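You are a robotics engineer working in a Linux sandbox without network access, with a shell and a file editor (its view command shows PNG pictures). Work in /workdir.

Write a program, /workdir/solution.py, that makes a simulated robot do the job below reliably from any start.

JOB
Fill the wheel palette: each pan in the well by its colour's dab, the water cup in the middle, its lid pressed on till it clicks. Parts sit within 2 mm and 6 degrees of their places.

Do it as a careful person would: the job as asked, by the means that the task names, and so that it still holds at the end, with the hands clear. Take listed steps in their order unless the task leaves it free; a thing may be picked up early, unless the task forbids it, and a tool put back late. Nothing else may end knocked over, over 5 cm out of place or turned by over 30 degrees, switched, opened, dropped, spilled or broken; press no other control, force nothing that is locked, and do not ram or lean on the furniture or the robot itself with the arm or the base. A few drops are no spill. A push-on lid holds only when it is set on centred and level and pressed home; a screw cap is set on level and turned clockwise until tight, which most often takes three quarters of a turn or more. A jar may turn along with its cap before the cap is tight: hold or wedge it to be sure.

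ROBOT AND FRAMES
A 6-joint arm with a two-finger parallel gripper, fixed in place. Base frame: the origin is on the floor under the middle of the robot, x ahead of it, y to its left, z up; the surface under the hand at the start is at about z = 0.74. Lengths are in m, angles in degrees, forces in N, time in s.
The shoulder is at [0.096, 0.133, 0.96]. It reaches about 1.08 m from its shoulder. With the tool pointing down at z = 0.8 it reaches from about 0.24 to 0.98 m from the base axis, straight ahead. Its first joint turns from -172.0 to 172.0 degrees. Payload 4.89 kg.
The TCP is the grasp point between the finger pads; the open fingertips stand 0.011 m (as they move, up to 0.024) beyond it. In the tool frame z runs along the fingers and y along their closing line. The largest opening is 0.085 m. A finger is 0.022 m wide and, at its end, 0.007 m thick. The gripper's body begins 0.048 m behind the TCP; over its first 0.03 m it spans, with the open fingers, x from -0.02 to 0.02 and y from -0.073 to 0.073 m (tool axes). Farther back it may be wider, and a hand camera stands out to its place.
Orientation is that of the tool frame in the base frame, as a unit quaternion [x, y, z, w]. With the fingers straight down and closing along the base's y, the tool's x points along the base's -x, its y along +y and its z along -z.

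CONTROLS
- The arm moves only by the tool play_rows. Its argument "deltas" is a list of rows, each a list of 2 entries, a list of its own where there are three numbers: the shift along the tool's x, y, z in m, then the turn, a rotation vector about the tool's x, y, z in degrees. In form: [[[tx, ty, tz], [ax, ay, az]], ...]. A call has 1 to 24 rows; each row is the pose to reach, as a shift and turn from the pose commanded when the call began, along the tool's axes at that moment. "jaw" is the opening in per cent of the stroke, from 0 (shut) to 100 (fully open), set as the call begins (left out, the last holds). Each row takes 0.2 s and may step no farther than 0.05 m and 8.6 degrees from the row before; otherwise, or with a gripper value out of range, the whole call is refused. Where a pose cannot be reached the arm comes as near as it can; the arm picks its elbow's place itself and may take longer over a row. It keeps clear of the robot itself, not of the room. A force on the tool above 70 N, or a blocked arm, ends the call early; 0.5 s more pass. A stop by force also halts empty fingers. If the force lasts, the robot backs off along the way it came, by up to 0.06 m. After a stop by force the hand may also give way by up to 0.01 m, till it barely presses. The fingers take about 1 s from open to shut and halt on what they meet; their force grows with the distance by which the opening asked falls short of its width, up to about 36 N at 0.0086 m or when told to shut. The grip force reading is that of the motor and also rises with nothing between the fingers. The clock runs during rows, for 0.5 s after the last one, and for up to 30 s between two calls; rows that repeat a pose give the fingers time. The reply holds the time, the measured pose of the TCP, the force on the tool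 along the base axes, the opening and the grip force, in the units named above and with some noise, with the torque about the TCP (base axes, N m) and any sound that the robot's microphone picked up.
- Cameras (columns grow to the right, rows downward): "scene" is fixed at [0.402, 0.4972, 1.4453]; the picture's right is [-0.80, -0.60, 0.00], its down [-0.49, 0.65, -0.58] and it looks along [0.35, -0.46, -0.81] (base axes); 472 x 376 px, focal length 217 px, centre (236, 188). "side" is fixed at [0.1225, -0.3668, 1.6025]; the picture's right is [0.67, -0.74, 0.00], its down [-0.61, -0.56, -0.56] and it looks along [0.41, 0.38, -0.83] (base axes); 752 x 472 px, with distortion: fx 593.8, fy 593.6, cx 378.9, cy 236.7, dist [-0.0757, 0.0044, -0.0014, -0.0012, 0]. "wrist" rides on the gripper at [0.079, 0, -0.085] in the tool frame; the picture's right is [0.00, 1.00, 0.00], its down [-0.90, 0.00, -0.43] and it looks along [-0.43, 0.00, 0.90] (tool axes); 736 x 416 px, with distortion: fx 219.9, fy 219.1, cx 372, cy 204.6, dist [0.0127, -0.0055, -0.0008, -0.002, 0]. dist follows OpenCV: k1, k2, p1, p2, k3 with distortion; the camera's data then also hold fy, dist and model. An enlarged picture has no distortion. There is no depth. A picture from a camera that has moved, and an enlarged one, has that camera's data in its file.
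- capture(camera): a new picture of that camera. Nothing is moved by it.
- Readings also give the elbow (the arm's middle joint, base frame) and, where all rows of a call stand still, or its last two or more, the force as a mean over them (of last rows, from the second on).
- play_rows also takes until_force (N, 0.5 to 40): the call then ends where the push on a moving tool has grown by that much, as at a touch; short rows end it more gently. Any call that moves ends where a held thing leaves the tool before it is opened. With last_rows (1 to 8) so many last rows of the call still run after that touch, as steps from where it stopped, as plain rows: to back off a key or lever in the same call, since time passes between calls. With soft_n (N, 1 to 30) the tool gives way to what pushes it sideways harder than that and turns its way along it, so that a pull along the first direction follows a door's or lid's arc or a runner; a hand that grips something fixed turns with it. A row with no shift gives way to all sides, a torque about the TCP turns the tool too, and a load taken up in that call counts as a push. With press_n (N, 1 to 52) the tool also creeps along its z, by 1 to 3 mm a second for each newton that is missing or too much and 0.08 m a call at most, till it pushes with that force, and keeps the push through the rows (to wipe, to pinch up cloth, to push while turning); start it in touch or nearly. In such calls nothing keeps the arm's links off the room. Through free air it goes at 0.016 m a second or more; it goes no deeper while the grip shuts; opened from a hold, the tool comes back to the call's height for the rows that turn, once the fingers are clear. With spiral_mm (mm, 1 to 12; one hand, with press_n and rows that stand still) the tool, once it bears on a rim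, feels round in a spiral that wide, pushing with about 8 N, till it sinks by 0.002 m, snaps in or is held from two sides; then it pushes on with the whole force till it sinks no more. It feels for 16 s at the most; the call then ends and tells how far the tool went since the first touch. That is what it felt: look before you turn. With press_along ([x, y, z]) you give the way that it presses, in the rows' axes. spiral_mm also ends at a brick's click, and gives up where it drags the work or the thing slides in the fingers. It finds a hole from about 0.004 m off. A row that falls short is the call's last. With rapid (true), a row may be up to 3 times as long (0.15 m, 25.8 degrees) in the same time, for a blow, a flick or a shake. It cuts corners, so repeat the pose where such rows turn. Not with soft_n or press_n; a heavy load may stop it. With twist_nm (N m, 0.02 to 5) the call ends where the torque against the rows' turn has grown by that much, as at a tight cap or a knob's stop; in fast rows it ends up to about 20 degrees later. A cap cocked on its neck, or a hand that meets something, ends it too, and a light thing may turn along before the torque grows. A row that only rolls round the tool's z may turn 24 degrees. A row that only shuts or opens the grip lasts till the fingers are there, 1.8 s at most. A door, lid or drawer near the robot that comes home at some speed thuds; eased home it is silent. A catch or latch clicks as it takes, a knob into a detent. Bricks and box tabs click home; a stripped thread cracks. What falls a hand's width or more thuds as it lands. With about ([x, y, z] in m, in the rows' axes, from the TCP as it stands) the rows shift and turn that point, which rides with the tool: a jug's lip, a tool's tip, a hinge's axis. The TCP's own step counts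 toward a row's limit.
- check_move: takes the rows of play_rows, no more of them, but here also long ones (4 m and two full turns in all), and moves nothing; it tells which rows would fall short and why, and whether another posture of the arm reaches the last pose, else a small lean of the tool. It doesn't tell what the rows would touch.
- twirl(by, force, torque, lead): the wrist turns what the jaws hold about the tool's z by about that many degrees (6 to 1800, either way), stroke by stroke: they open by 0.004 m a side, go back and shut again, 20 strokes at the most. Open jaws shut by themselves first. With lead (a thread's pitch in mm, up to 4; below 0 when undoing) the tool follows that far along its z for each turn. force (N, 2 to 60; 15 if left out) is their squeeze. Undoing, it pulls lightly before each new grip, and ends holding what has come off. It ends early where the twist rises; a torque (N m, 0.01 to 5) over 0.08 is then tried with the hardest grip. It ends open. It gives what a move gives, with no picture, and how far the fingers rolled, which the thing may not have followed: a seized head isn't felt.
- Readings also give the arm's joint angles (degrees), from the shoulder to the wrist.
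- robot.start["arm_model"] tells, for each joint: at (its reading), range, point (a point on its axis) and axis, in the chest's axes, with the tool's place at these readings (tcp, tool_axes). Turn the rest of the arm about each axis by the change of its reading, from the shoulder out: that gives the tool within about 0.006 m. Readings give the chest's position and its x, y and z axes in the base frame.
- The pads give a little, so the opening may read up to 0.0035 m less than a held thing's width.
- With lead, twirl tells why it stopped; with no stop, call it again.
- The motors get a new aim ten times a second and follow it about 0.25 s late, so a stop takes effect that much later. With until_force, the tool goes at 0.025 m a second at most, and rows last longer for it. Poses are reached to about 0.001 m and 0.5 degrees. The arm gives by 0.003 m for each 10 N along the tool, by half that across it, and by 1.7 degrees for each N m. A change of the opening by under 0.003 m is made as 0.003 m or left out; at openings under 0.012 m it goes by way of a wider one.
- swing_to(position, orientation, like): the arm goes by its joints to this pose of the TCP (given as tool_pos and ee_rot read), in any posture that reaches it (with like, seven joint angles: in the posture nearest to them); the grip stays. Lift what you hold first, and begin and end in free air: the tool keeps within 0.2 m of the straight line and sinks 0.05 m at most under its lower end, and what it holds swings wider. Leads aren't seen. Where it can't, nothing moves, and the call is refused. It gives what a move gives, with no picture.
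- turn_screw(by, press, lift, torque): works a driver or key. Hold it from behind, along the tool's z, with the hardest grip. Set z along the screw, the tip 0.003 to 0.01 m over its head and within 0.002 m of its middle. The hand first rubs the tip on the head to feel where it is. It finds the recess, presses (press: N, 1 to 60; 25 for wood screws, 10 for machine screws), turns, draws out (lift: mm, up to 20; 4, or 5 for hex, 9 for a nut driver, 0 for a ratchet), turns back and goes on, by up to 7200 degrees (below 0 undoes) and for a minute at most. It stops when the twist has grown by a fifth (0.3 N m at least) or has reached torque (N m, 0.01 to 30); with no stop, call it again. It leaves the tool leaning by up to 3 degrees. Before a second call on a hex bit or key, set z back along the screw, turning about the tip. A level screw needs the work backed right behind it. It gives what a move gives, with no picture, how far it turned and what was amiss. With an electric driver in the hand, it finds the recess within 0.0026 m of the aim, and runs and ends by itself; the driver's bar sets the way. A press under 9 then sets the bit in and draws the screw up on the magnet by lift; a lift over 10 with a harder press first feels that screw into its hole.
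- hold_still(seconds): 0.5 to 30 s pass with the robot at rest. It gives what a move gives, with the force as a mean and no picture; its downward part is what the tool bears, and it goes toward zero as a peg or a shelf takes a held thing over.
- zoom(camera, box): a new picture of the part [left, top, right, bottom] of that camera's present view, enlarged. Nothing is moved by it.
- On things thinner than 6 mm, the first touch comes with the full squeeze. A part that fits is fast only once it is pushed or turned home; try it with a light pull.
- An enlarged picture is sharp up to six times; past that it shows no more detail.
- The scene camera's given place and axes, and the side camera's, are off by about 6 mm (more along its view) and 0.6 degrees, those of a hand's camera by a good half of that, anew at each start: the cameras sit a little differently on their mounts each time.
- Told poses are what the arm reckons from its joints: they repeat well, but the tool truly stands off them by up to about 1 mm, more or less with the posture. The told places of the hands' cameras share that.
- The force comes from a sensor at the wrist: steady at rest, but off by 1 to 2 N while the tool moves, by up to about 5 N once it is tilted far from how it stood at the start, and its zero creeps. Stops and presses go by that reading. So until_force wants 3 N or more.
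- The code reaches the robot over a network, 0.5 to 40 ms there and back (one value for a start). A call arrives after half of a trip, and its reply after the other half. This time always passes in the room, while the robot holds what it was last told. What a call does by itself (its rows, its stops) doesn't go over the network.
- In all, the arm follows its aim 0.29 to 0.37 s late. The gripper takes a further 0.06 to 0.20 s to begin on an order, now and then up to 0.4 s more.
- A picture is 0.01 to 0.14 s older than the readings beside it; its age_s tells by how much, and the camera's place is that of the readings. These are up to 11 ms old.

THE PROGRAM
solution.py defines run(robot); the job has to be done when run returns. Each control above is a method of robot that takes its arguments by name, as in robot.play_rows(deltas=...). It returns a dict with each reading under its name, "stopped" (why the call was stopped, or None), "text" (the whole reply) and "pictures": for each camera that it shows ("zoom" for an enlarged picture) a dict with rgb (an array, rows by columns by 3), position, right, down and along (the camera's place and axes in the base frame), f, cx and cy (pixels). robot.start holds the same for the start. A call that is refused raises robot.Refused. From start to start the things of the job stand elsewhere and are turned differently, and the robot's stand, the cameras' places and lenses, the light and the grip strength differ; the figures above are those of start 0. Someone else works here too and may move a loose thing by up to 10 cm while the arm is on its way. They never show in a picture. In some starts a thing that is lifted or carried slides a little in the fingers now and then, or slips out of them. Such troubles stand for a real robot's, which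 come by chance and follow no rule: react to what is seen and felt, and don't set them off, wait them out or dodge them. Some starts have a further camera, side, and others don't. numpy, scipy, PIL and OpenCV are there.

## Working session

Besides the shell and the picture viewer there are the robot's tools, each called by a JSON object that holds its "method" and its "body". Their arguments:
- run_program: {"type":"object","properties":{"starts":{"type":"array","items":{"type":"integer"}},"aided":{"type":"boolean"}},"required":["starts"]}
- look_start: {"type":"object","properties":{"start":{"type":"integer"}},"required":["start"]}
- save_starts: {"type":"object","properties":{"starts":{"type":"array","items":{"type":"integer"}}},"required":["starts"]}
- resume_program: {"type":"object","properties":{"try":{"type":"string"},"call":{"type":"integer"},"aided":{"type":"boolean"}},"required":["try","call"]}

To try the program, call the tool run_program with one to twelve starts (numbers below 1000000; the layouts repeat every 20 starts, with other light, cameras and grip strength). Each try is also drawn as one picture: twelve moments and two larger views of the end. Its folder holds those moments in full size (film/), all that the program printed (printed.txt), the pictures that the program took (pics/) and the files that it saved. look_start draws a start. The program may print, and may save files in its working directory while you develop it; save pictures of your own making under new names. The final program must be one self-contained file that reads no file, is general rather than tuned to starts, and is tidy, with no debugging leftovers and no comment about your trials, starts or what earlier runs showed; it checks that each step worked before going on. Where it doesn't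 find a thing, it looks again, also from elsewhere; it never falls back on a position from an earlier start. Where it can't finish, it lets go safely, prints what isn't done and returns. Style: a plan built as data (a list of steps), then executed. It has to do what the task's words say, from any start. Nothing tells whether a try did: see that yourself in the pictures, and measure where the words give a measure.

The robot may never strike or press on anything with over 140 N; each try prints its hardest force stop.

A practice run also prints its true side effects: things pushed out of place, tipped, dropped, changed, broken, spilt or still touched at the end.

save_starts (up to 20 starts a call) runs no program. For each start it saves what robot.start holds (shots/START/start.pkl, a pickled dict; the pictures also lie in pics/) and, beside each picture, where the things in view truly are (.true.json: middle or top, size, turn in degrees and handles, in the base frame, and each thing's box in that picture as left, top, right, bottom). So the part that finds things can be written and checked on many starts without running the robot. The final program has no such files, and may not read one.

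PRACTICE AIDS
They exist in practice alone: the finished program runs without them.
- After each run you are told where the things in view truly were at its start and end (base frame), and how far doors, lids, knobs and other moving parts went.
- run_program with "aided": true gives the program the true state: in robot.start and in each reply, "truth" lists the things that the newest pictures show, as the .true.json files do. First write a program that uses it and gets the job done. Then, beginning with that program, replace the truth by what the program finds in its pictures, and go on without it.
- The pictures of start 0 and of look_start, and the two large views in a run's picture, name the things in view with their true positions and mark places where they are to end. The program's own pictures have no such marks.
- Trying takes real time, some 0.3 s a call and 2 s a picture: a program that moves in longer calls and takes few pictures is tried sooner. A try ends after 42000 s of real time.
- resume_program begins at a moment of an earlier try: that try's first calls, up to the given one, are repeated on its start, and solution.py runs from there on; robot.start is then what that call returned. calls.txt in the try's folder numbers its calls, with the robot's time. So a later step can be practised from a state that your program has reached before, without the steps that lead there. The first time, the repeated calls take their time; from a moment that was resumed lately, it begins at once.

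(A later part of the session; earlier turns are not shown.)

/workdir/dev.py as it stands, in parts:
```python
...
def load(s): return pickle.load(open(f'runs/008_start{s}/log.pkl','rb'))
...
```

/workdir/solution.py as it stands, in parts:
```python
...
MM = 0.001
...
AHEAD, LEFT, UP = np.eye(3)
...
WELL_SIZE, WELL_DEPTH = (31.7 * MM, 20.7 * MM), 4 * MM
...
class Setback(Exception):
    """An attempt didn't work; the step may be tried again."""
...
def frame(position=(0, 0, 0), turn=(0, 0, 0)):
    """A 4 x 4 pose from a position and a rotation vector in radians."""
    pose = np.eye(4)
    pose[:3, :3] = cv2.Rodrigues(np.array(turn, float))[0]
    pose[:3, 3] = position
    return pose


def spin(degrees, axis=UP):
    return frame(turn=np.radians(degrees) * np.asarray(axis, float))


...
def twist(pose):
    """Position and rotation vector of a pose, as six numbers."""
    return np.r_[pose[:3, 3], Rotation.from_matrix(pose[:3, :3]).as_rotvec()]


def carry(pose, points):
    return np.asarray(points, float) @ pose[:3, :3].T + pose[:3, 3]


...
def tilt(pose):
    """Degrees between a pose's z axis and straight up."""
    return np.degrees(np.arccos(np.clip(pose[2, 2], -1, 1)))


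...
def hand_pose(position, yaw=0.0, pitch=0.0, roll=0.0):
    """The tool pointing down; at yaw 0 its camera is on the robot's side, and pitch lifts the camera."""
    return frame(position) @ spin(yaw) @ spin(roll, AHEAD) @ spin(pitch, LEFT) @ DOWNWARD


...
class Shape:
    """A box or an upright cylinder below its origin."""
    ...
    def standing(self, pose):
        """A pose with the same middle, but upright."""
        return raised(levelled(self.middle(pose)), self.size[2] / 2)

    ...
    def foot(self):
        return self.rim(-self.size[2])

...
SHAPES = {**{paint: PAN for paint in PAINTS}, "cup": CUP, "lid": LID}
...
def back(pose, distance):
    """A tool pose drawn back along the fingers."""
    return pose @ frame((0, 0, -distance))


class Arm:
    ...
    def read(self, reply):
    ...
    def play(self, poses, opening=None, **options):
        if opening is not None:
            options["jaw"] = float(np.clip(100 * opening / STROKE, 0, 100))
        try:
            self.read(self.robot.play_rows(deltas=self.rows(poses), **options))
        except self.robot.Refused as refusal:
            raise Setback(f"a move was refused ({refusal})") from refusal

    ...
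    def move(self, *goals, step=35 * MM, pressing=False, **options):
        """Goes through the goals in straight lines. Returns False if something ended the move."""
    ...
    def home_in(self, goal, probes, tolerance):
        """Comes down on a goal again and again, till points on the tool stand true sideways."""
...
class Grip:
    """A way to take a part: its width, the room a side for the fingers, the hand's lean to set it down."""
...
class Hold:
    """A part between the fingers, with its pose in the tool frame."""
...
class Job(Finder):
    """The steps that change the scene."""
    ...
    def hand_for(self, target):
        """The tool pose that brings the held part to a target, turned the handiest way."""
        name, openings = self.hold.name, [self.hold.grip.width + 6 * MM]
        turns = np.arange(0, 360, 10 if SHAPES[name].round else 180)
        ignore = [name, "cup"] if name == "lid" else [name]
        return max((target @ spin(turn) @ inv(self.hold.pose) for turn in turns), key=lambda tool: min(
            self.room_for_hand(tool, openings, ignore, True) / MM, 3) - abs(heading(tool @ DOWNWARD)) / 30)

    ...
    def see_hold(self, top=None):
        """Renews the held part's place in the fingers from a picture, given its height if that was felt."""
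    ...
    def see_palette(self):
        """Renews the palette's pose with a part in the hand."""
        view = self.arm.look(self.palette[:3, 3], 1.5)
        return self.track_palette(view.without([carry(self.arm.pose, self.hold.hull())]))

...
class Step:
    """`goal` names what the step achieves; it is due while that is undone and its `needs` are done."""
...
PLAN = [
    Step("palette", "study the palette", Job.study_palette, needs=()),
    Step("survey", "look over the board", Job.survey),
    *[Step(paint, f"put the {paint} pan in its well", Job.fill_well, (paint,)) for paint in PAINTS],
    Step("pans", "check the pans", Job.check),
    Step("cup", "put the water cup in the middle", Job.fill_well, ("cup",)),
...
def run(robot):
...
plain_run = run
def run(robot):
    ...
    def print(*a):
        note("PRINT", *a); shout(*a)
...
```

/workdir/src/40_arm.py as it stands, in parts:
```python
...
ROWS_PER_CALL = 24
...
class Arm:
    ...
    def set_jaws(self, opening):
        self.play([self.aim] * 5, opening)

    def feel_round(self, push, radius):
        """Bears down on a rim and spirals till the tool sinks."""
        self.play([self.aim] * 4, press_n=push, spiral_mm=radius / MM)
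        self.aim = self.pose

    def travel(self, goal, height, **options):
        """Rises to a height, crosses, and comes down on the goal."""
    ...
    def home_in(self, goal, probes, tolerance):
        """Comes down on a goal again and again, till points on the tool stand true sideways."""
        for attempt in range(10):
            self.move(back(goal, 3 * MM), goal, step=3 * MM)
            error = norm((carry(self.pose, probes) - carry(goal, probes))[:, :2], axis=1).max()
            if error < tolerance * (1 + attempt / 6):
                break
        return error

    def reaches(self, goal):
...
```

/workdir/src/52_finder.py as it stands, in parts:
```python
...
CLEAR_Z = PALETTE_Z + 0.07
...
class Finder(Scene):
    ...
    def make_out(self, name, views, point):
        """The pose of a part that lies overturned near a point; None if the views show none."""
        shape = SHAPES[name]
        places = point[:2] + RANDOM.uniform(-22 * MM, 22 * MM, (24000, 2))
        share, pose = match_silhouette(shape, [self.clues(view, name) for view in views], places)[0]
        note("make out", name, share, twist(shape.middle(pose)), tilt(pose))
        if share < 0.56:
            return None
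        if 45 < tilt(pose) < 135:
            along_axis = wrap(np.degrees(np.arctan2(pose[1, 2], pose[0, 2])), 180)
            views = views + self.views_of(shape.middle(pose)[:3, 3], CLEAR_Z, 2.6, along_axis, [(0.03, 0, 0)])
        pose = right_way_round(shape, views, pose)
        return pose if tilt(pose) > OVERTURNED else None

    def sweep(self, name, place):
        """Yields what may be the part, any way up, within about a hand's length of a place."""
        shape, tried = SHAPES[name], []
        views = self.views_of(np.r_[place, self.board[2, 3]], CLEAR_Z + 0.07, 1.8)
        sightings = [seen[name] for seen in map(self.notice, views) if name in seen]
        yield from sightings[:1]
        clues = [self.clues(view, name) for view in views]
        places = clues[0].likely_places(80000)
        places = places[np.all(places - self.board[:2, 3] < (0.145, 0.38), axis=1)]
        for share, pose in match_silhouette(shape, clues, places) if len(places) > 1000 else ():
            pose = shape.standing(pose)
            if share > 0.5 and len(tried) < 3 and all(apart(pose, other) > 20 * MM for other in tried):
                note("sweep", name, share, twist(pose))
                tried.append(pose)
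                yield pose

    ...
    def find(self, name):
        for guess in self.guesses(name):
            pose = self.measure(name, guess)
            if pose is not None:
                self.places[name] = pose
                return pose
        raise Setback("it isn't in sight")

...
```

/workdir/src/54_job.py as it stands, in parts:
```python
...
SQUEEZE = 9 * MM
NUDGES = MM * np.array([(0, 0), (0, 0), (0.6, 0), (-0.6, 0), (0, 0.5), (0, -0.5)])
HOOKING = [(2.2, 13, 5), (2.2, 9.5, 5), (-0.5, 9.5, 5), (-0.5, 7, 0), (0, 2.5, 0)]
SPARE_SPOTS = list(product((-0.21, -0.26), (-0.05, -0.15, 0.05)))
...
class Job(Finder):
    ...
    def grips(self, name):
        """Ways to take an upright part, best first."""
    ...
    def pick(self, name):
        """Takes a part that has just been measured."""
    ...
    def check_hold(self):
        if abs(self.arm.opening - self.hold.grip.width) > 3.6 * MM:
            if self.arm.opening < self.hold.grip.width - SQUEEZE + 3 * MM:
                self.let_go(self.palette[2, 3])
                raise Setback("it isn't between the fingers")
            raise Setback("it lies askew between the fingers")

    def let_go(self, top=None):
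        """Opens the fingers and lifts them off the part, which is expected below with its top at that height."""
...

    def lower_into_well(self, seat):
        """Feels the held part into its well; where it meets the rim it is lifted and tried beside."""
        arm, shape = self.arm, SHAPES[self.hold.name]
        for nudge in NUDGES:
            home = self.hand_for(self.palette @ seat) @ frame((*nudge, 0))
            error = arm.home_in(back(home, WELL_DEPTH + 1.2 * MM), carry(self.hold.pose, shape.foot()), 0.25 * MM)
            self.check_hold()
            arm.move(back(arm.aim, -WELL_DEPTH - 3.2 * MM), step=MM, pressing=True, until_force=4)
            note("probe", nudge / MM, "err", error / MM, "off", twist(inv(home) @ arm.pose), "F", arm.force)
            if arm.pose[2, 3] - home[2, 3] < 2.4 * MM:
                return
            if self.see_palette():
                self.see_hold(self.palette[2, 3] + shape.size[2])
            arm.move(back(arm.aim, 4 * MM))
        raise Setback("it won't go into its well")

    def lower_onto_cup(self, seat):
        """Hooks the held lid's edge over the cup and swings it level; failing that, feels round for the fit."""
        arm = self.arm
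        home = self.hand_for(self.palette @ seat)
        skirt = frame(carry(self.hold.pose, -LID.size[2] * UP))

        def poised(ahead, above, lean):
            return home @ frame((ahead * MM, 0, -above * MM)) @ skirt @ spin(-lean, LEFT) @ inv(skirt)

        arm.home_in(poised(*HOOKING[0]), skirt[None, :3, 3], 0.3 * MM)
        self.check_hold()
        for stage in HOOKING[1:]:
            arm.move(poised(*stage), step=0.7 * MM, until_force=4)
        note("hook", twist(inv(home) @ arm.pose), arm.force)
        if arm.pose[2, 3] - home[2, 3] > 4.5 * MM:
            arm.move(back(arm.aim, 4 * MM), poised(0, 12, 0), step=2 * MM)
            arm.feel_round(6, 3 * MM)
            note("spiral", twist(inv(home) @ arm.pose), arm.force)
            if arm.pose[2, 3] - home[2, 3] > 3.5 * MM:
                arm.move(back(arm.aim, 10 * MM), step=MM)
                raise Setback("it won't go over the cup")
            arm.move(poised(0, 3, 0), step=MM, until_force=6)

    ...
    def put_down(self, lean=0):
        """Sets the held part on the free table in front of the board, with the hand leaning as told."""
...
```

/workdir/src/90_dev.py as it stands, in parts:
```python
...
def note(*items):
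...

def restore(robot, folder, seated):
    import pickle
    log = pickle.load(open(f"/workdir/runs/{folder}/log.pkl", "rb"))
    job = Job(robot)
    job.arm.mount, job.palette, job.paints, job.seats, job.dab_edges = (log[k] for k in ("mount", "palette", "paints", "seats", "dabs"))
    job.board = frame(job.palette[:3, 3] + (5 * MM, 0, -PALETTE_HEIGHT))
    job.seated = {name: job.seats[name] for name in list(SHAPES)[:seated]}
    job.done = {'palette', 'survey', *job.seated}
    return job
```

View /workdir/v/a.png

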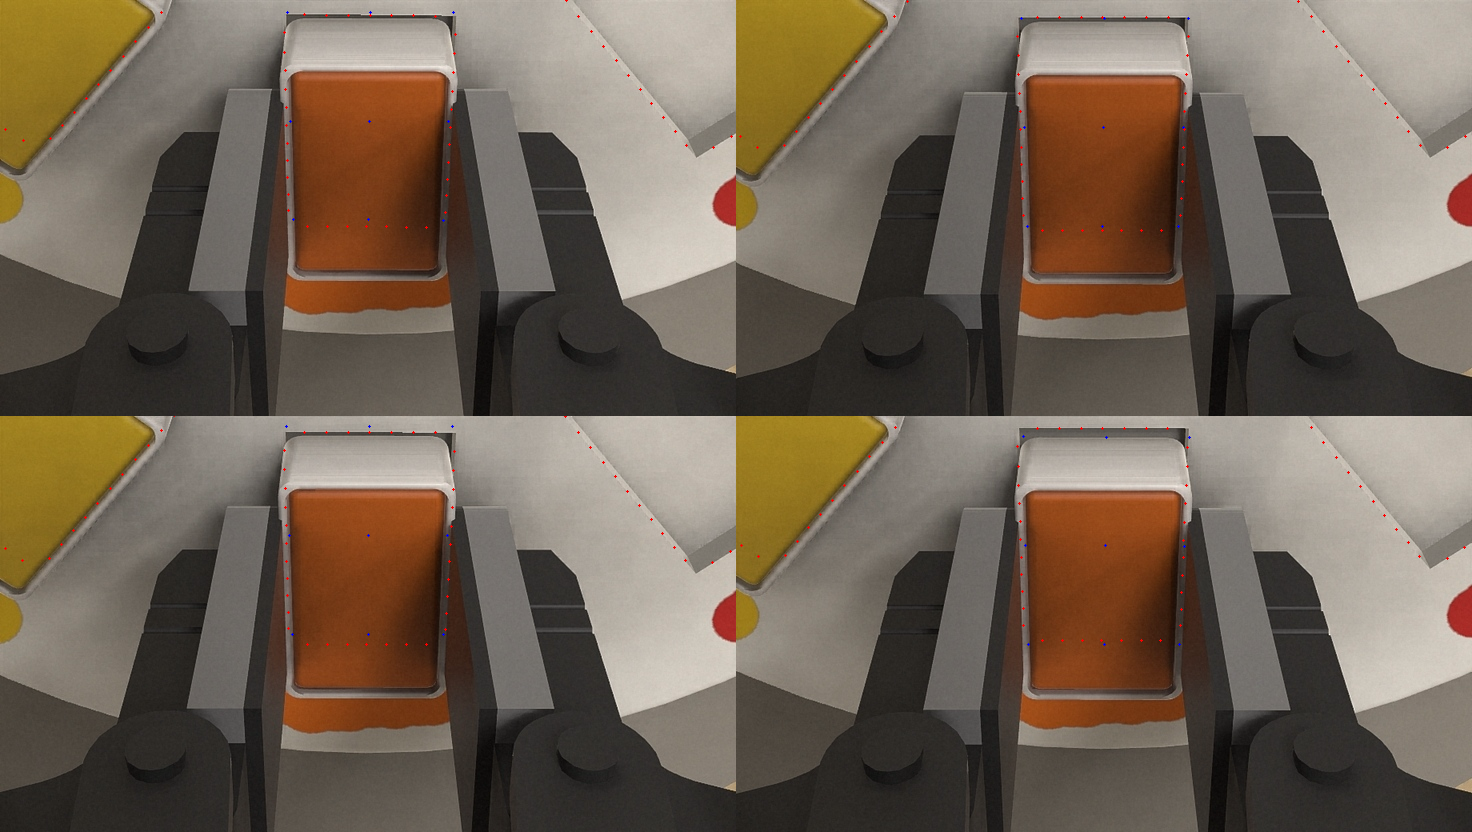

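```bash
cd /workdir && python - <<'E'
s=open('src/90_dev.py').read()
s=s[:s.index('def restore')]+'''def restore(robot, folder, pic):
    import pickle
    log = pickle.load(open(f"/workdir/runs/{folder}/log.pkl", "rb"))
    job, state = Job(robot), log["pics"][pic]["state"]
    job.arm.mount, job.paints, job.seats, job.dab_edges = (log[k] for k in ("mount", "paints", "seats", "dabs"))
    job.palette, job.board, job.seated, job.places = (state[k] for k in ("palette", "board", "seated", "places"))
    job.done = {"palette", "survey", *job.seated}
    if state["hold"]:
        name, pose = state["hold"]
        width = min(SHAPES[name].size[:2], key=lambda w: abs(w - job.arm.opening))
        job.hold = Hold(name, pose, Grip(0, None, width, 7 * MM))
    return job
'''
open('src/90_dev.py','w').write(s)
E
grep -n -B1 "in hand" runs/020_start3/notes.txt | sed -n 4,6p
cat > exp/wiggle.py <<'E'


def experiment(robot):
    job = restore(robot, "020_start3", PIC); arm = job.arm; seat = job.seats[job.hold.name]; shape = SHAPES[job.hold.name]
    job.see_hold()
    for push, radius in ((3, 1.2), (2, 1.2)):
      for dx, dy in ((0.7, 0), (-0.7, 0), (0, 0.7), (0, -0.7), (0.7, 0.7), (-0.7, -0.7), (0.7, -0.7), (-0.7, 0.7)):
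        before = job.palette
        home = job.hand_for(job.palette @ seat) @ frame((dx * MM, dy * MM, 0))
        arm.home_in(back(home, WELL_DEPTH + 1.2 * MM), carry(job.hold.pose, shape.foot()), 0.25 * MM)
        arm.move(back(arm.aim, -WELL_DEPTH - 3.2 * MM), step=MM, pressing=True, until_force=4)
        z0 = (arm.pose[2, 3] - home[2, 3]) / MM
        if z0 > 2.4:
            k = np.arange(1, 25); r = radius * MM * np.minimum(1, np.minimum(k / 14, (24 - k) / 2))
            arm.play([arm.aim @ frame((a * np.cos(t), a * np.sin(t), 0)) for a, t in zip(r, k * 0.75)], press_n=push)
            arm.aim = arm.pose
        z1, F, off = (arm.pose[2, 3] - home[2, 3]) / MM, arm.force, twist(inv(home) @ arm.pose)
        arm.move(back(home, 16 * MM), step=4 * MM)
        job.see_palette()
        note("TRY", push, dx, dy, "z %.1f %.1f" % (z0, z1), off[:2] / MM, "F", F, "palette", twist(inv(before) @ job.palette))
        job.see_hold()
E
P=$(grep -B1 "in hand" runs/020_start3/notes.txt | grep pic | sed -n 2p | awk '{print $2}'); echo $P; sed -i "s/PIC/$P/" exp/wiggle.py; cat src/*.py exp/wiggle.py > solution.py; sed -n 67,70p runs/020_start3/calls.txt
```

```text
49-  pic 26  #69
50:in hand [0.34 -0.08 0.00 0.00 -0.00 -0.02] 0.969 free [-2.47 0.29 -4.25 0.38 -0.29 -0.07]  #69
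--
26
67 93.3 s play_rows
68 93.3 s zoom
69 93.4 s zoom
70 95.5 s play_rows
```

{"method": "resume_program", "body": {"try": "020_start3", "call": 69, "aided": true}}

```text
start 3: the program ran to its end; ended at 319 s after 135 calls; force stops 0; side effects: paint orange is still touched; picture: runs/021_start3/film.png
truly, at the start (base frame, m): red watercolour pan middle [0.566, 0.122, 0.754], turned -127.0 degrees; orange watercolour pan middle [0.531, -0.27, 0.754], turned -42.0 degrees; yellow watercolour pan middle [0.648, 0.271, 0.754], turned -4.0 degrees; green watercolour pan middle [0.583, -0.161, 0.754], turned 171.0 degrees; teal watercolour pan middle [0.718, 0.176, 0.754], turned -44.0 degrees; blue watercolour pan middle [0.562, 0.263, 0.754], turned -67.0 degrees; purple watercolour pan middle [0.577, -0.244, 0.754], turned -104.0 degrees; pink watercolour pan middle [0.533, 0.179, 0.754], turned -23.0 degrees; brown watercolour pan middle [0.637, 0.139, 0.754], turned -58.0 degrees; water cup middle [0.752, -0.223, 0.768], turned 130.0 degrees; cup lid middle [0.734, -0.347, 0.751], turned 96.0 degrees; painting cloth middle [0.661, 0.457, 0.76], its own corners [[0.643, 0.454, 0.741], [0.602, 0.376, 0.747], [0.706, 0.427, 0.741], [0.756, 0.563, 0.758]], 29% lying open
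truly, at the end (base frame, m): red watercolour pan middle [0.566, 0.122, 0.754], turned -127.0 degrees; orange watercolour pan middle [0.689, -0.066, 0.776], turned -40.0 degrees; yellow watercolour pan middle [0.651, -0.087, 0.762], turned -80.0 degrees; green watercolour pan middle [0.583, -0.161, 0.754], turned 171.0 degrees; teal watercolour pan middle [0.718, 0.176, 0.754], turned -44.0 degrees; blue watercolour pan middle [0.562, 0.263, 0.754], turned -67.0 degrees; purple watercolour pan middle [0.577, -0.244, 0.754], turned -104.0 degrees; pink watercolour pan middle [0.533, 0.179, 0.754], turned -23.0 degrees; brown watercolour pan middle [0.637, 0.139, 0.754], turned -58.0 degrees; water cup middle [0.752, -0.223, 0.768], turned 130.0 degrees; cup lid middle [0.734, -0.347, 0.751], turned 96.0 degrees; wheel palette middle [0.64, -0.025, 0.754], turned -90.0 degrees; palette project board middle [0.644, -0.024, 0.744], turned -90.0 degrees; palette leaflet middle [0.904, -0.074, 0.873], turned -90.0 degrees
```

```bash
cd /workdir && grep "^TRY\|in hand" runs/021_start3/notes.txt | sed 's/free.*-[0-9.]* \(.* .* .*\)\]/\1/' | cut -c1-125 | paste - - | cut -c1-200
```

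```text
in hand [0.35 -0.13 0.00 0.00 -0.00 -0.02] 0.969 0.30 -0.32 -0.05  #1	TRY 3 0.700 0 z 1.0 1.0 [-0.29 -0.01] F [0.20 0.50 0.20] palette [0.13 0.15 0.31 0.01 0.02 0.01]  #8
in hand [-0.15 -0.26 0.00 -0.00 0.00 0.05] 0.969 0.13 -0.27 -0.06  #9	TRY 3 -0.700 0 z 4.3 1.7 [0.68 0.15] F [-2.90 0.70 0.20] palette [0.25 -0.14 -0.15 0.01 -0.01 0.01]  #17
in hand [-0.13 0.29 -0.00 -0.00 -0.00 0.03] 0.969 0.49 -0.22 -0.17  #18	TRY 3 0 0.700 z 4.1 1.1 [0.23 -0.33] F [-0.50 0.40 3.10] palette [0.02 0.03 -0.03 -0.01 -0.00 0.02]  #28
in hand [0.05 -0.16 -0.00 0.00 0.00 -0.16] 0.969 0.23 -0.24 -0.04  #29	TRY 3 0 -0.700 z 3.3 0.9 [0.06 0.30] F [0.70 2.90 0.60] palette [-0.01 -0.33 0.22 0.00 0.00 -0.05]  #34
in hand [-0.12 0.11 -0.00 -0.00 0.00 -0.04] 0.969 -1.93 1.68 0.04  #35	TRY 3 0.700 0.700 z 0.6 0.6 [-0.19 -0.16] F [-0.20 0.20 0.20] palette [-0.02 0.23 -0.06 -0.01 -0.00 0.01]  #44
in hand [0.26 -0.15 -0.00 0.00 0.00 0.09] 0.969 0.34 -0.32 -0.08  #45	TRY 3 -0.700 -0.700 z 4.2 0.8 [0.52 0.43] F [-0.80 3.40 2.30] palette [-0.08 -0.45 -0.00 -0.01 0.01 -0.05]  #54
in hand [-0.02 0.01 -0.00 -0.00 0.00 0.05] 0.938 0.89 -0.05 -0.05  #55	TRY 3 0.700 -0.700 z 4.9 0.8 [-0.09 0.64] F [1.00 3.50 2.90] palette [-0.01 -0.23 -0.36 -0.00 -0.01 -0.08]  #65
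in hand [-0.00 0.22 0.00 -0.00 0.00 0.00] 1.000 0.14 -0.22 -0.01  #66	TRY 3 -0.700 0.700 z 4.8 1.0 [0.71 -0.49] F [-4.40 1.00 3.40] palette [0.17 -0.06 0.46 0.01 0.01 0.02]  #76
in hand [-0.09 0.05 0.00 0.00 0.00 -0.05] 0.969 0.41 -0.30 -0.08  #77	TRY 2 0.700 0 z 0.7 0.7 [-0.48 0.37] F [0.00 0.40 0.30] palette [0.20 0.19 -0.10 0.00 -0.00 0.02]  #83
in hand [-0.04 -0.38 -0.00 0.00 0.00 0.03] 0.969 -1.79 1.63 -0.05  #84	TRY 2 -0.700 0 z 4.8 0.8 [0.94 0.05] F [-3.00 1.60 2.70] palette [-0.09 -0.25 -0.14 0.00 -0.01 -0.01]  #91
in hand [0.16 0.44 -0.00 0.00 0.00 0.07] 0.875 0.83 0.76 -0.08  #92	TRY 2 0 0.700 z 3.4 0.7 [0.13 -0.65] F [-1.40 -0.50 2.70] palette [0.08 -0.02 0.09 0.01 0.01 0.03]  #102
in hand [0.02 -0.24 0.00 0.00 0.00 -0.01] 0.969 0.21 -0.42 -0.05  #103	TRY 2 0 -0.700 z 3.5 0.7 [0.32 0.56] F [0.00 0.60 3.10] palette [0.16 0.05 0.05 -0.01 -0.00 -0.05]  #108
in hand [-0.23 -0.07 -0.00 0.00 0.00 0.01] 0.969 0.24 -0.34 -0.07  #109	TRY 2 0.700 0.700 z 0.6 0.6 [-0.16 -0.12] F [-0.10 0.10 0.50] palette [-0.14 -0.26 -0.04 -0.01 0.01 -0.01]  #113
in hand [0.07 0.30 0.00 0.00 -0.00 -0.04] 0.906 0.32 -0.44 -0.03  #114	TRY 2 -0.700 -0.700 z 4.7 3.8 [0.41 -0.01] F [-0.20 1.70 0.50] palette [0.18 0.06 -0.01 0.00 -0.00 0.00]  #119
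in hand [-0.06 -0.28 -0.00 0.00 0.00 -0.05] 0.938 0.40 -0.24 -0.07  #120	TRY 2 0.700 -0.700 z 0.7 0.7 [-0.49 0.50] F [0.80 0.60 0.10] palette [-0.05 -0.18 -0.16 0.01 -0.00 0.01]  #124
in hand [0.00 -0.10 -0.00 -0.00 0.00 0.05] 0.844 -0.13 0.88 -0.02  #125	TRY 2 -0.700 0.700 z 4.2 0.9 [0.80 0.06] F [-4.00 1.10 2.70] palette [0.20 -0.01 0.18 -0.00 -0.00 -0.00]  #133
in hand [0.09 0.27 0.00 -0.00 0.00 0.10] 0.906 -1.75 1.62 -0.13  #134	
```

```bash
cd /workdir && python - <<'E'
def sub(f,pairs):
    s=open(f).read()
    for a,b in pairs:
        assert s.count(a)==1,(f,a,s.count(a))
        s=s.replace(a,b)
    open(f,'w').write(s)
s=open('src/54_job.py').read()
old=s[s.index('    def lower_into_well'):s.index('    def lower_onto_cup')]
new='''    def lower_into_well(self, seat):
        """Feels the held part into its well; where it meets the rim it is rubbed round till it sinks."""
        arm, shape = self.arm, SHAPES[self.hold.name]
        for _ in range(3):
            home = self.hand_for(self.palette @ seat)
            arm.home_in(back(home, WELL_DEPTH + 1.2 * MM), carry(self.hold.pose, shape.foot()), 0.25 * MM)
            self.check_hold()
            arm.move(back(arm.aim, -WELL_DEPTH - 3.2 * MM), step=MM, pressing=True, until_force=4)
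            note("probe", UP, "off", twist(inv(home) @ arm.pose), "F", arm.force)
            if arm.pose[2, 3] - home[2, 3] > 2.2 * MM:
                arm.rub(3, 1.2 * MM)
                note("rub", twist(inv(home) @ arm.pose), "F", arm.force)
            self.check_hold()
            if arm.pose[2, 3] - home[2, 3] < 2.2 * MM:
                return
            if self.see_palette():
                self.see_hold(self.palette[2, 3] + shape.size[2])
            arm.move(back(arm.aim, 4 * MM))
        raise Setback("it won't go into its well")

'''
sub('src/54_job.py',[(old,new),("NUDGES = MM * np.array([(0, 0), (0, 0), (0.6, 0), (-0.6, 0), (0, 0.5), (0, -0.5)])\n","")])
sub('src/40_arm.py',[('''    def feel_round(self, push, radius):''','''    def rub(self, push, radius):
        """Traces a small spiral and comes back to its middle, bearing down lightly."""
        rows = np.arange(1, ROWS_PER_CALL + 1)
        way = radius * np.interp(rows, (0, 14, 22, 24), (0, 1, 1, 0)) * np.exp(0.75j * rows)
        self.play([self.aim @ frame((point.real, point.imag, 0)) for point in way], press_n=push)
        self.aim = self.pose

    def feel_round(self, push, radius):'''),
('''            error = norm((carry(self.pose, probes) - carry(goal, probes))[:, :2], axis=1).max()
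            if error < tolerance * (1 + attempt / 6):
                break
        return error
''','''            error = norm((carry(self.pose, probes) - carry(goal, probes))[:, :2], axis=1).max()
            if error < tolerance * (1 + attempt / 6):
                return
''')])
sub('src/52_finder.py',[("share < 0.56","share < 0.57"),("share > 0.5 and len(tried)","share > 0.53 and len(tried)")])
E
cat > exp/flip.py <<'E'


def experiment(robot):
    """Turns parts upside down with the program's own tipping, then lets the plan run."""
    import random
    global landing_cost
    rnd, plain, left = random.Random(), Job.fill_well, {"red", "green", "cup", "lid"}
    honest = landing_cost

    def tell(name):
        for t in robot.capture(camera="scene")["truth"]:
            if t["name"].split()[0] == name != "cup" or t["name"].endswith(name):
                note("LIES", name, t["centre"], t["yaw"], t["tilt"]); return t

    def spoil(job, name):
        global landing_cost, OVERTURNED
        if name not in left: return
        left.discard(name)
        rnd.seed(float(job.palette[0, 3]) + len(left))
        try:
            for _ in range(4):
                job.find(name)
                if tilt(job.places[name]) > 150: break
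                landing_cost = lambda shape, span, d: honest(Shape(shape.size, shape.round, 0, shape.size[2] - shape.balance_depth), span, 180 - d)
                OVERTURNED = -1
                job.pick(name); OVERTURNED = 30
                job.put_down(job.hold.grip.lean); tell(name)
            landing_cost = honest
            if name != "cup":
                OVERTURNED = 999; keep = job.places[name]
                job.places[name] = SHAPES[name].standing(keep) @ spin(0); Job.pick_blind(job, name)
                OVERTURNED = 30
                on = name == "red"
                x, y = (rnd.uniform(-.05, 0), rnd.uniform(-.0, .07)) if on else (rnd.uniform(-.08, .05), rnd.choice((1, -1)) * rnd.uniform(.13, .15))
                at = job.palette[:3, 3] + (x, y, 0.036 if on else 0.031)
                job.arm.travel(hand_pose(at, rnd.uniform(-90, 90)), 0.86); job.let_go(); tell(name)
                job.places[name] = frame((at[0] + rnd.uniform(-.03, .03), at[1] + rnd.uniform(-.03, .03), job.palette[2, 3]))
        finally:
            landing_cost, OVERTURNED = honest, 30
        raise Setback("spoilt on purpose")

    def pick_blind(job, name):
        grip = job.grips(name)[0]; arm = job.arm
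        arm.travel(back(grip.tool, 0.03), CLEAR_Z, opening=grip.width + 0.014); arm.move(grip.tool, step=3 * MM, until_force=5)
        job.hold = Hold(name, inv(grip.tool) @ job.places.pop(name), grip); arm.set_jaws(grip.width - SQUEEZE)
    Job.pick_blind = pick_blind

    def wrap_step(action):
        def act(job, name):
            spoil(job, name); action(job, name)
        return act
    PLAN[:] = [Step(s.goal, s.title, wrap_step(s.action), s.arguments, s.needs) if s.arguments else s for s in PLAN if s.goal not in ("blue", "teal", "brown", "purple", "pink")]
    plain_run(robot)
E
cat src/*.py exp/flip.py > solution.py; python -c "import solution"
```

```text
(no output)
```

{"method": "run_program", "body": {"starts": [0,6], "aided": true}}

```text
start 0: the program ran to its end; ended at 934 s after 865 calls; force stops 0; side effects: none; picture: runs/022_start0/film.png
truly, at the start (base frame, m): red watercolour pan middle [0.443, 0.013, 0.746], turned -48.0 degrees; orange watercolour pan middle [0.52, -0.291, 0.752], turned 119.0 degrees; yellow watercolour pan middle [0.58, 0.315, 0.754], turned 45.0 degrees; green watercolour pan middle [0.55, -0.123, 0.754], turned -178.0 degrees; teal watercolour pan middle [0.594, 0.231, 0.754], turned 8.0 degrees; blue watercolour pan middle [0.492, 0.282, 0.754], turned 126.0 degrees; purple watercolour pan middle [0.491, -0.146, 0.754], turned -33.0 degrees; pink watercolour pan middle [0.524, 0.231, 0.754], turned 2.0 degrees; brown watercolour pan middle [0.594, 0.171, 0.754], turned -1.0 degrees; water cup middle [0.641, -0.125, 0.768], turned -108.0 degrees; cup lid middle [0.637, -0.288, 0.753], turned 93.0 degrees; wheel palette middle [0.589, 0.026, 0.754], turned -90.0 degrees; palette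 project board middle [0.594, 0.026, 0.744], turned -90.0 degrees; palette leaflet middle [0.854, -0.042, 0.873], turned -91.0 degrees
truly, at the end (base frame, m): red watercolour pan middle [0.651, 0.025, 0.762], turned 0.0 degrees; orange watercolour pan middle [0.637, -0.015, 0.762], turned 140.0 degrees; yellow watercolour pan middle [0.6, -0.036, 0.762], turned 100.0 degrees; green watercolour pan middle [0.558, -0.028, 0.762], turned -120.0 degrees; teal watercolour pan middle [0.594, 0.231, 0.754], turned 8.0 degrees; blue watercolour pan middle [0.492, 0.282, 0.754], turned 126.0 degrees; purple watercolour pan middle [0.491, -0.146, 0.754], turned -33.0 degrees; pink watercolour pan middle [0.524, 0.231, 0.754], turned 2.0 degrees; brown watercolour pan middle [0.594, 0.171, 0.754], turned -1.0 degrees; water cup middle [0.384, -0.01, 0.76], turned -157.0 degrees; cup lid middle [0.637, -0.288, 0.753], turned 93.0 degrees; wheel palette middle [0.589, 0.026, 0.754], turned -90.0 degrees; palette project board middle [0.594, 0.026, 0.744], turned -90.0 degrees; palette leaflet middle [0.854, -0.042, 0.873], turned -91.0 degrees
Setback in 'put the yellow pan in its well': it has slid in the fingers.
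Setback in 'put the red pan in its well': spoilt on purpose.
Setback in 'put the green pan in its well': spoilt on purpose.
Setback in 'put the water cup in the middle': spoilt on purpose.
Setback in 'put the water cup in the middle': there is no room to take it.
Setback in 'put the water cup in the middle': there is no room to take it.
Setback in 'put the water cup in the middle': there is no room to take it.
Setback in 'put the water cup in the middle': there is no room to take it.
Setback in 'put the water cup in the middle': there is no room to take it.
Setback in 'put the water cup in the middle': there is no room to take it.
Not done: put the water cup in the middle; press the lid on the cup.

start 6: the program ran to its end; ended at 1211 s after 804 calls; force stops 0; side effects: none; picture: runs/022_start6/film.png
truly, at the start (base frame, m): red watercolour pan middle [0.595, 0.261, 0.746], turned 154.0 degrees; orange watercolour pan middle [0.711, -0.196, 0.746], turned 174.0 degrees; yellow watercolour pan middle [0.744, 0.391, 0.754], turned 2.0 degrees; green watercolour pan middle [0.645, -0.075, 0.754], turned 130.0 degrees; teal watercolour pan middle [0.753, 0.343, 0.754], turned -154.0 degrees; blue watercolour pan middle [0.61, 0.335, 0.75], turned -48.0 degrees; purple watercolour pan middle [0.711, -0.137, 0.754], turned 108.0 degrees; pink watercolour pan middle [0.674, 0.331, 0.754], turned 2.0 degrees; brown watercolour pan middle [0.744, 0.271, 0.754], turned -1.0 degrees; water cup middle [0.804, -0.031, 0.768], turned -176.0 degrees; cup lid middle [0.855, -0.181, 0.751], turned -97.0 degrees; wheel palette middle [0.739, 0.126, 0.754], turned -90.0 degrees; palette project board middle [0.744, 0.126, 0.744], turned -90.0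 degrees
truly, at the end (base frame, m): red watercolour pan middle [0.802, 0.126, 0.762], turned 0.0 degrees; orange watercolour pan middle [0.787, 0.086, 0.762], turned 140.0 degrees; yellow watercolour pan middle [0.75, 0.065, 0.762], turned -80.0 degrees; green watercolour pan middle [0.709, 0.073, 0.762], turned -120.0 degrees; teal watercolour pan middle [0.753, 0.343, 0.754], turned -154.0 degrees; blue watercolour pan middle [0.61, 0.335, 0.75], turned -48.0 degrees; purple watercolour pan middle [0.711, -0.137, 0.754], turned 108.0 degrees; pink watercolour pan middle [0.674, 0.331, 0.754], turned 2.0 degrees; brown watercolour pan middle [0.744, 0.271, 0.754], turned -1.0 degrees; water cup middle [0.74, 0.127, 0.776], turned -177.0 degrees; cup lid middle [0.74, 0.127, 0.792], turned 134.0 degrees; wheel palette middle [0.739, 0.126, 0.754], turned -90.0 degrees; palette project board middle [0.744, 0.126, 0.744], turned -90.0 degrees
Setback in 'put the red pan in its well': spoilt on purpose.
Setback in 'put the green pan in its well': spoilt on purpose.
Setback in 'put the water cup in the middle': spoilt on purpose.
Setback in 'put the water cup in the middle': there is no room to take it.
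Setback in 'press the lid on the cup': spoilt on purpose.
The palette is filled and the lid is on.
```

```bash
cd /workdir && for s in 0 6; do echo "== $s"; grep "^LIES\|^make out\|^sweep\|^grip .*lean [1-9-]\|PRINT\|^rub" runs/022_start$s/notes.txt | sed "s/Setback in '.*'//; s/\.[0-9][0-9]* / /3g" | cut -c1-90 | head -52; done;  grep -B7 "has slid" runs/022_start0/notes.txt | cut -c1-150; grep -A14 "no room" runs/022_start0/notes.txt | head -16 | cut -c1-100; sed -n 470,475p runs/022_start0/calls.txt
```

```text
== 0
rub [0.80 -0.28 -2 -0 0 0.03] F [-1 2 2.30]  #42
rub [0.51 -0.43 -4 0 0 0.06] F [1 -1 4.70]  #55
PRINT : it has slid in the fingers.  #57
rub [0.18 0.11 -1 0 0 -0.07] F [-2 2 0.70]  #125
grip red -8.569 41.477 0 0 pitch -10 lean 62  #141
LIES red [0.384, -0.011, 0.75] 180.000 90  #154
make out red 0.752 [382.66 -10 750 91 -0 0.21] 91  #161
grip red 0.069 89.763 0 0 pitch 28 lean -28  #177
LIES red [0.384, -0.031, 0.746] 0.000 180  #191
make out red 0.704 [382.37 -31 746 1 -3 -179.81] 2  #198
LIES red [0.58, 0.034, 0.764] 79.000 172  #204
PRINT : spoilt on purpose.  #204
make out red 0.569 [578.94 33 764 12 0 78.99] 11  #220
sweep red 0.728 [579.18 33 772 0 0 77.99]  #226
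make out red 0.692 [579.26 33 765 -1 8 -100.78] 7  #233
grip red -8.272 -11.184 0 0 pitch 0 lean 62  #235
grip green -9.038 -88.343 0 0 pitch -10 lean 62  #285
LIES green [0.384, -0.012, 0.75] 180.000 90  #298
make out green 0.813 [383.03 -11 751 0 125 128.71] 88  #305
grip green 1.293 -90.342 0 0 pitch 0 lean 62  #309
LIES green [0.384, -0.013, 0.746] -180.000 180  #323
make out green 0.714 [383.03 -12 747 3 0 0.34] 3  #330
LIES green [0.565, -0.124, 0.754] 112.000 180  #336
PRINT : spoilt on purpose.  #336
make out green 0.783 [563.62 -123 755 2 3 111.83] 3  #352
grip green -8.021 21.851 0 0 pitch -10 lean 62  #354
make out green 0.712 [382.35 -9 751 88 -1 0.16] 88  #374
grip green 1.335 89.397 0 0 pitch 0 lean 62  #378
make out green 0.712 [382.93 -12 747 -0 3 -0.52] 3  #399
grip green -8.309 -0.513 0 0 pitch -10 lean 62  #401
grip cup -6.350 0.001 0 0 pitch -32 lean 59  #462
LIES cup [0.387, -0.012, 0.762] -180.000 90  #475
make out cup 0.722 [385.47 -11 763 -23 -113 -115.05] 88  #482
grip cup 2.264 -89.880 0 0 pitch -22 lean 62  #486
LIES cup [0.384, -0.01, 0.76] -157.000 180  #499
make out cup 0.707 [382.80 -10 761 -1 1 -64.14] 2  #506
PRINT : spoilt on purpose.  #506
make out cup 0.722 [382.60 -10 761 -1 1 10.33] 2  #521
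PRINT : there is no room to take it.  #562
make out cup 0.720 [382.78 -10 761 -1 0 -90.79] 1  #577
PRINT : there is no room to take it.  #618
make out cup 0.739 [382.58 -10 761 1 1 103.28] 2  #633
PRINT : there is no room to take it.  #674
make out cup 0.755 [382.61 -10 761 0 1 43.88] 1  #689
PRINT : there is no room to take it.  #730
make out cup 0.725 [382.69 -10 761 1 1 103.95] 1  #745
PRINT : there is no room to take it.  #786
make out cup 0.736 [383.03 -9 761 0 -0 97.13] 0  #801
PRINT : there is no room to take it.  #842
PRINT Not done: put the water cup in the middle; press the lid on the cup.  #857
== 6
grip red -8.792 63.821 0 0 pitch -10 lean 62  #91
LIES red [0.534, 0.09, 0.75] 0.000 90  #105
make out red 0.749 [533.92 89 751 91 -0 -0.16] 91  #112
grip red 1.300 -90.382 0 0 pitch 0 lean 62  #116
LIES red [0.534, 0.088, 0.746] 0.000 180  #130
make out red 0.708 [533.27 87 746 -1 11 -179.45] 7  #137
LIES red [0.693, 0.147, 0.766] 37.000 180  #143
PRINT : spoilt on purpose.  #143
make out red 0.528 [693.78 144 764 103 35 24.63] 108  #159
sweep red 0.787 [693.07 146 772 -0 -0 -142.87]  #165
make out red 0.627 [693.18 145 766 1 -8 -142.53] 7  #172
grip red -9.864 -52.789 0 0 pitch -22 lean 62  #174
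make out red 0.748 [533.85 94 751 -0 128 125.89] 91  #194
grip red 1.196 -89.954 0 0 pitch -10 lean 62  #198
grip green -8.551 39.720 0 0 pitch -10 lean 62  #246
LIES green [0.534, 0.089, 0.75] 0.000 90  #259
make out green 0.776 [533.62 88 751 91 0 -1.21] 90  #266
grip green 0.150 89.423 0 0 pitch 28 lean -28  #284
LIES green [0.534, 0.066, 0.746] -180.000 180  #298
make out green 0.747 [533.09 65 747 1 4 0.19] 4  #305
LIES green [0.68, 0.259, 0.754] -147.000 180  #311
PRINT : spoilt on purpose.  #311
make out green 0.726 [679.82 258 755 0 8 -145.76] 6  #327
grip green -7.816 -56.079 0 0 pitch 0 lean 62  #329
make out green 0.787 [533.97 86 751 -0 -128 -125.39] 91  #349
grip green 1.320 89.741 0 0 pitch 0 lean 62  #353
make out green 0.766 [533.59 86 746 -0 4 0.32] 4  #374
grip green -8.573 0.337 0 0 pitch -10 lean 62  #376
grip cup -6.350 0.001 0 0 pitch -32 lean 59  #431
LIES cup [0.532, 0.087, 0.762] -180.000 90  #444
make out cup 0.680 [530.99 86 763 -73 60 61.22] 89  #451
grip cup 2.241 -89.642 0 0 pitch -22 lean 62  #455
LIES cup [0.534, 0.09, 0.76] -97.000 180  #468
make out cup 0.706 [533.98 90 760 2 -0 179.42] 1  #475
PRINT : spoilt on purpose.  #475
make out cup 0.697 [533.63 90 761 1 1 30.76] 1  #490
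grip cup -6.290 0.747 0 0 pitch -22 lean 62  #492
make out cup 0.630 [530.33 90 763 -66 74 70.93] 90  #512
PRINT : there is no room to take it.  #555
make out cup 0.639 [530.37 91 763 -64 73 72.97] 89  #571
grip cup 2.208 -91.313 0 0 pitch -22 lean 62  #575
make out lid 0.140 [560.65 -38 804 66 -132 -57.60] 133  #631
grip lid -2.797 -45.215 0 0 pitch -32 lean 62  #649
LIES lid [0.531, 0.07, 0.746] 131.000 180  #662
LIES lid [0.707, 0.27, 0.76] -142.000 165  #674
PRINT : spoilt on purpose.  #674
make out lid 0.667 [705.79 269 762 24 -6 -137.98] 19  #690
grip lid -9.280 -117.750 0 0 pitch -20 lean 59  #692
make out lid 0.773 [537.51 96 767 70 67 -62.77] 90  #726
grip lid 2.439 -87.051 0 0 pitch -22 lean 62  #730
PRINT The palette is filled and the lid is on.  #794
  STOP stopped in row 4: the force on the tool changed by None t 78.500 [0.5998, -0.0378, 0.7888] [0.0, 0.1, 0.2] 0.020  #54
probe [0.00 0.00 1.00] off [0.32 0.05 -4.25 -0.26 0.19 0.06] F [0.00 0.10 0.20]  #54
rub [0.51 -0.43 -4.25 0.15 0.15 0.06] F [1.40 -1.30 4.70]  #55
  pic 19  #56
track [-0.16 -0.25 -0.15 -0.03 0.01 -0.04] 0.974  #56
  pic 20  #57
in hand [0.72 -0.51 -0.53 0.00 -0.00 0.33] 0.906 free [3.52 0.26 -4.40 2.29 -9.75 0.07]  #57
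PRINT Setback in 'put the yellow pan in its well': it has slid in the fingers.  #57
PRINT Setback in 'put the water cup in the middle': there is no room to take it.  #562
  pic 155  #564
track [0.16 0.00 -0.20 0.03 0.00 -0.02] 1.000  #564
  pic 156  #566
  pic 157  #568
  pic 158  #570
track [0.02 -0.06 0.33 -0.03 -0.01 0.03] 1.000  #570
inspect green 1.000  #570
seat green [0.11 0.03 -0.71 -1.63 0.02 -0.25] 1.621  #570
inspect red 1.000  #570
seat red [0.65 -0.19 -1.37 0.68 1.83 0.10] 1.945  #570
inspect orange 1.000  #570
seat orange [0.46 -0.30 -0.98 -0.30 1.28 0.00] 1.309  #570
inspect yellow 1.000  #570
seat yellow [0.18 0.26 -0.31 -0.14 0.72 0.19] 0.721  #570
--
470 705.3 s play_rows
471 709.1 s play_rows
472 711.4 s play_rows
473 713.0 s play_rows
474 717.0 s play_rows
475 719.6 s play_rows
```

```bash
cd /workdir && cat > exp/why.py <<'E'


def experiment(robot):
    job = Job(robot); arm = job.arm
    for x in (0.384, 0.53):
      for yaw in (0, -90, 90):
        for pitch in (-32, -27, -22, 28):
            t = robot.check_move(deltas=arm.rows([hand_pose((x, -0.01, 0.775), yaw, pitch)]))["text"]
            print(x, yaw, pitch, t[:230].replace("\n", " ") if "fall short" in t else "ok")
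E
cat src/*.py exp/why.py > solution.py
```

```text
(no output)
```

{"method": "resume_program", "body": {"try": "022_start0", "call": 6, "aided": true}}

```text
start 0: the program ran to its end; ended at 7 s after 25 calls; force stops 0; side effects: none; picture: runs/023_start0/film.png
truly, at the start (base frame, m): red watercolour pan middle [0.443, 0.013, 0.746], turned -48.0 degrees; orange watercolour pan middle [0.52, -0.291, 0.752], turned 119.0 degrees; yellow watercolour pan middle [0.58, 0.315, 0.754], turned 45.0 degrees; green watercolour pan middle [0.55, -0.123, 0.754], turned -178.0 degrees; teal watercolour pan middle [0.594, 0.231, 0.754], turned 8.0 degrees; blue watercolour pan middle [0.492, 0.282, 0.754], turned 126.0 degrees; purple watercolour pan middle [0.491, -0.146, 0.754], turned -33.0 degrees; pink watercolour pan middle [0.524, 0.231, 0.754], turned 2.0 degrees; brown watercolour pan middle [0.594, 0.171, 0.754], turned -1.0 degrees; water cup middle [0.641, -0.125, 0.768], turned -108.0 degrees; cup lid middle [0.637, -0.288, 0.753], turned 93.0 degrees; wheel palette middle [0.589, 0.026, 0.754], turned -90.0 degrees; palette project board middle [0.594, 0.026, 0.744], turned -90.0 degrees; palette leaflet middle [0.854, -0.042, 0.873], turned -91.0 degrees
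truly, at the end (base frame, m): red watercolour pan middle [0.443, 0.013, 0.746], turned -48.0 degrees; orange watercolour pan middle [0.52, -0.291, 0.752], turned 119.0 degrees; yellow watercolour pan middle [0.58, 0.315, 0.754], turned 45.0 degrees; green watercolour pan middle [0.55, -0.123, 0.754], turned -178.0 degrees; teal watercolour pan middle [0.594, 0.231, 0.754], turned 8.0 degrees; blue watercolour pan middle [0.492, 0.282, 0.754], turned 126.0 degrees; purple watercolour pan middle [0.491, -0.146, 0.754], turned -33.0 degrees; pink watercolour pan middle [0.524, 0.231, 0.754], turned 2.0 degrees; brown watercolour pan middle [0.594, 0.171, 0.754], turned -1.0 degrees; water cup middle [0.641, -0.125, 0.768], turned -108.0 degrees; cup lid middle [0.637, -0.288, 0.753], turned 93.0 degrees; palette leaflet middle [0.854, -0.042, 0.873], turned -91.0 degrees; wheel palette middle [0.589, 0.026, 0.754], turned -90.0 degrees; palette project board middle [0.594, 0.026, 0.744], turned -90.0 degrees
0.384 0 -32 would fall short: row 1 (row 1: the arm would meet the robot's body; short by 0.064 m and 6.0 degrees; another posture of the arm reaches the last pose)
0.384 0 -27 would fall short: row 1 (row 1: the arm would meet the robot's body; short by 0.053 m and 4.0 degrees; another posture of the arm reaches the last pose)
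0.384 0 -22 would fall short: row 1 (row 1: the arm would meet the robot's body; short by 0.039 m and 2.0 degrees; another posture of the arm reaches the last pose)
0.384 0 28 ok
0.384 -90 -32 ok
0.384 -90 -27 ok
0.384 -90 -22 ok
0.384 -90 28 ok
0.384 90 -32 ok
0.384 90 -27 ok
0.384 90 -22 ok
0.384 90 28 ok
0.53 0 -32 ok
0.53 0 -27 ok
0.53 0 -22 ok
0.53 0 28 ok
0.53 -90 -32 ok
0.53 -90 -27 ok
0.53 -90 -22 ok
0.53 -90 28 ok
0.53 90 -32 ok
0.53 90 -27 ok
0.53 90 -22 ok
0.53 90 28 ok
```

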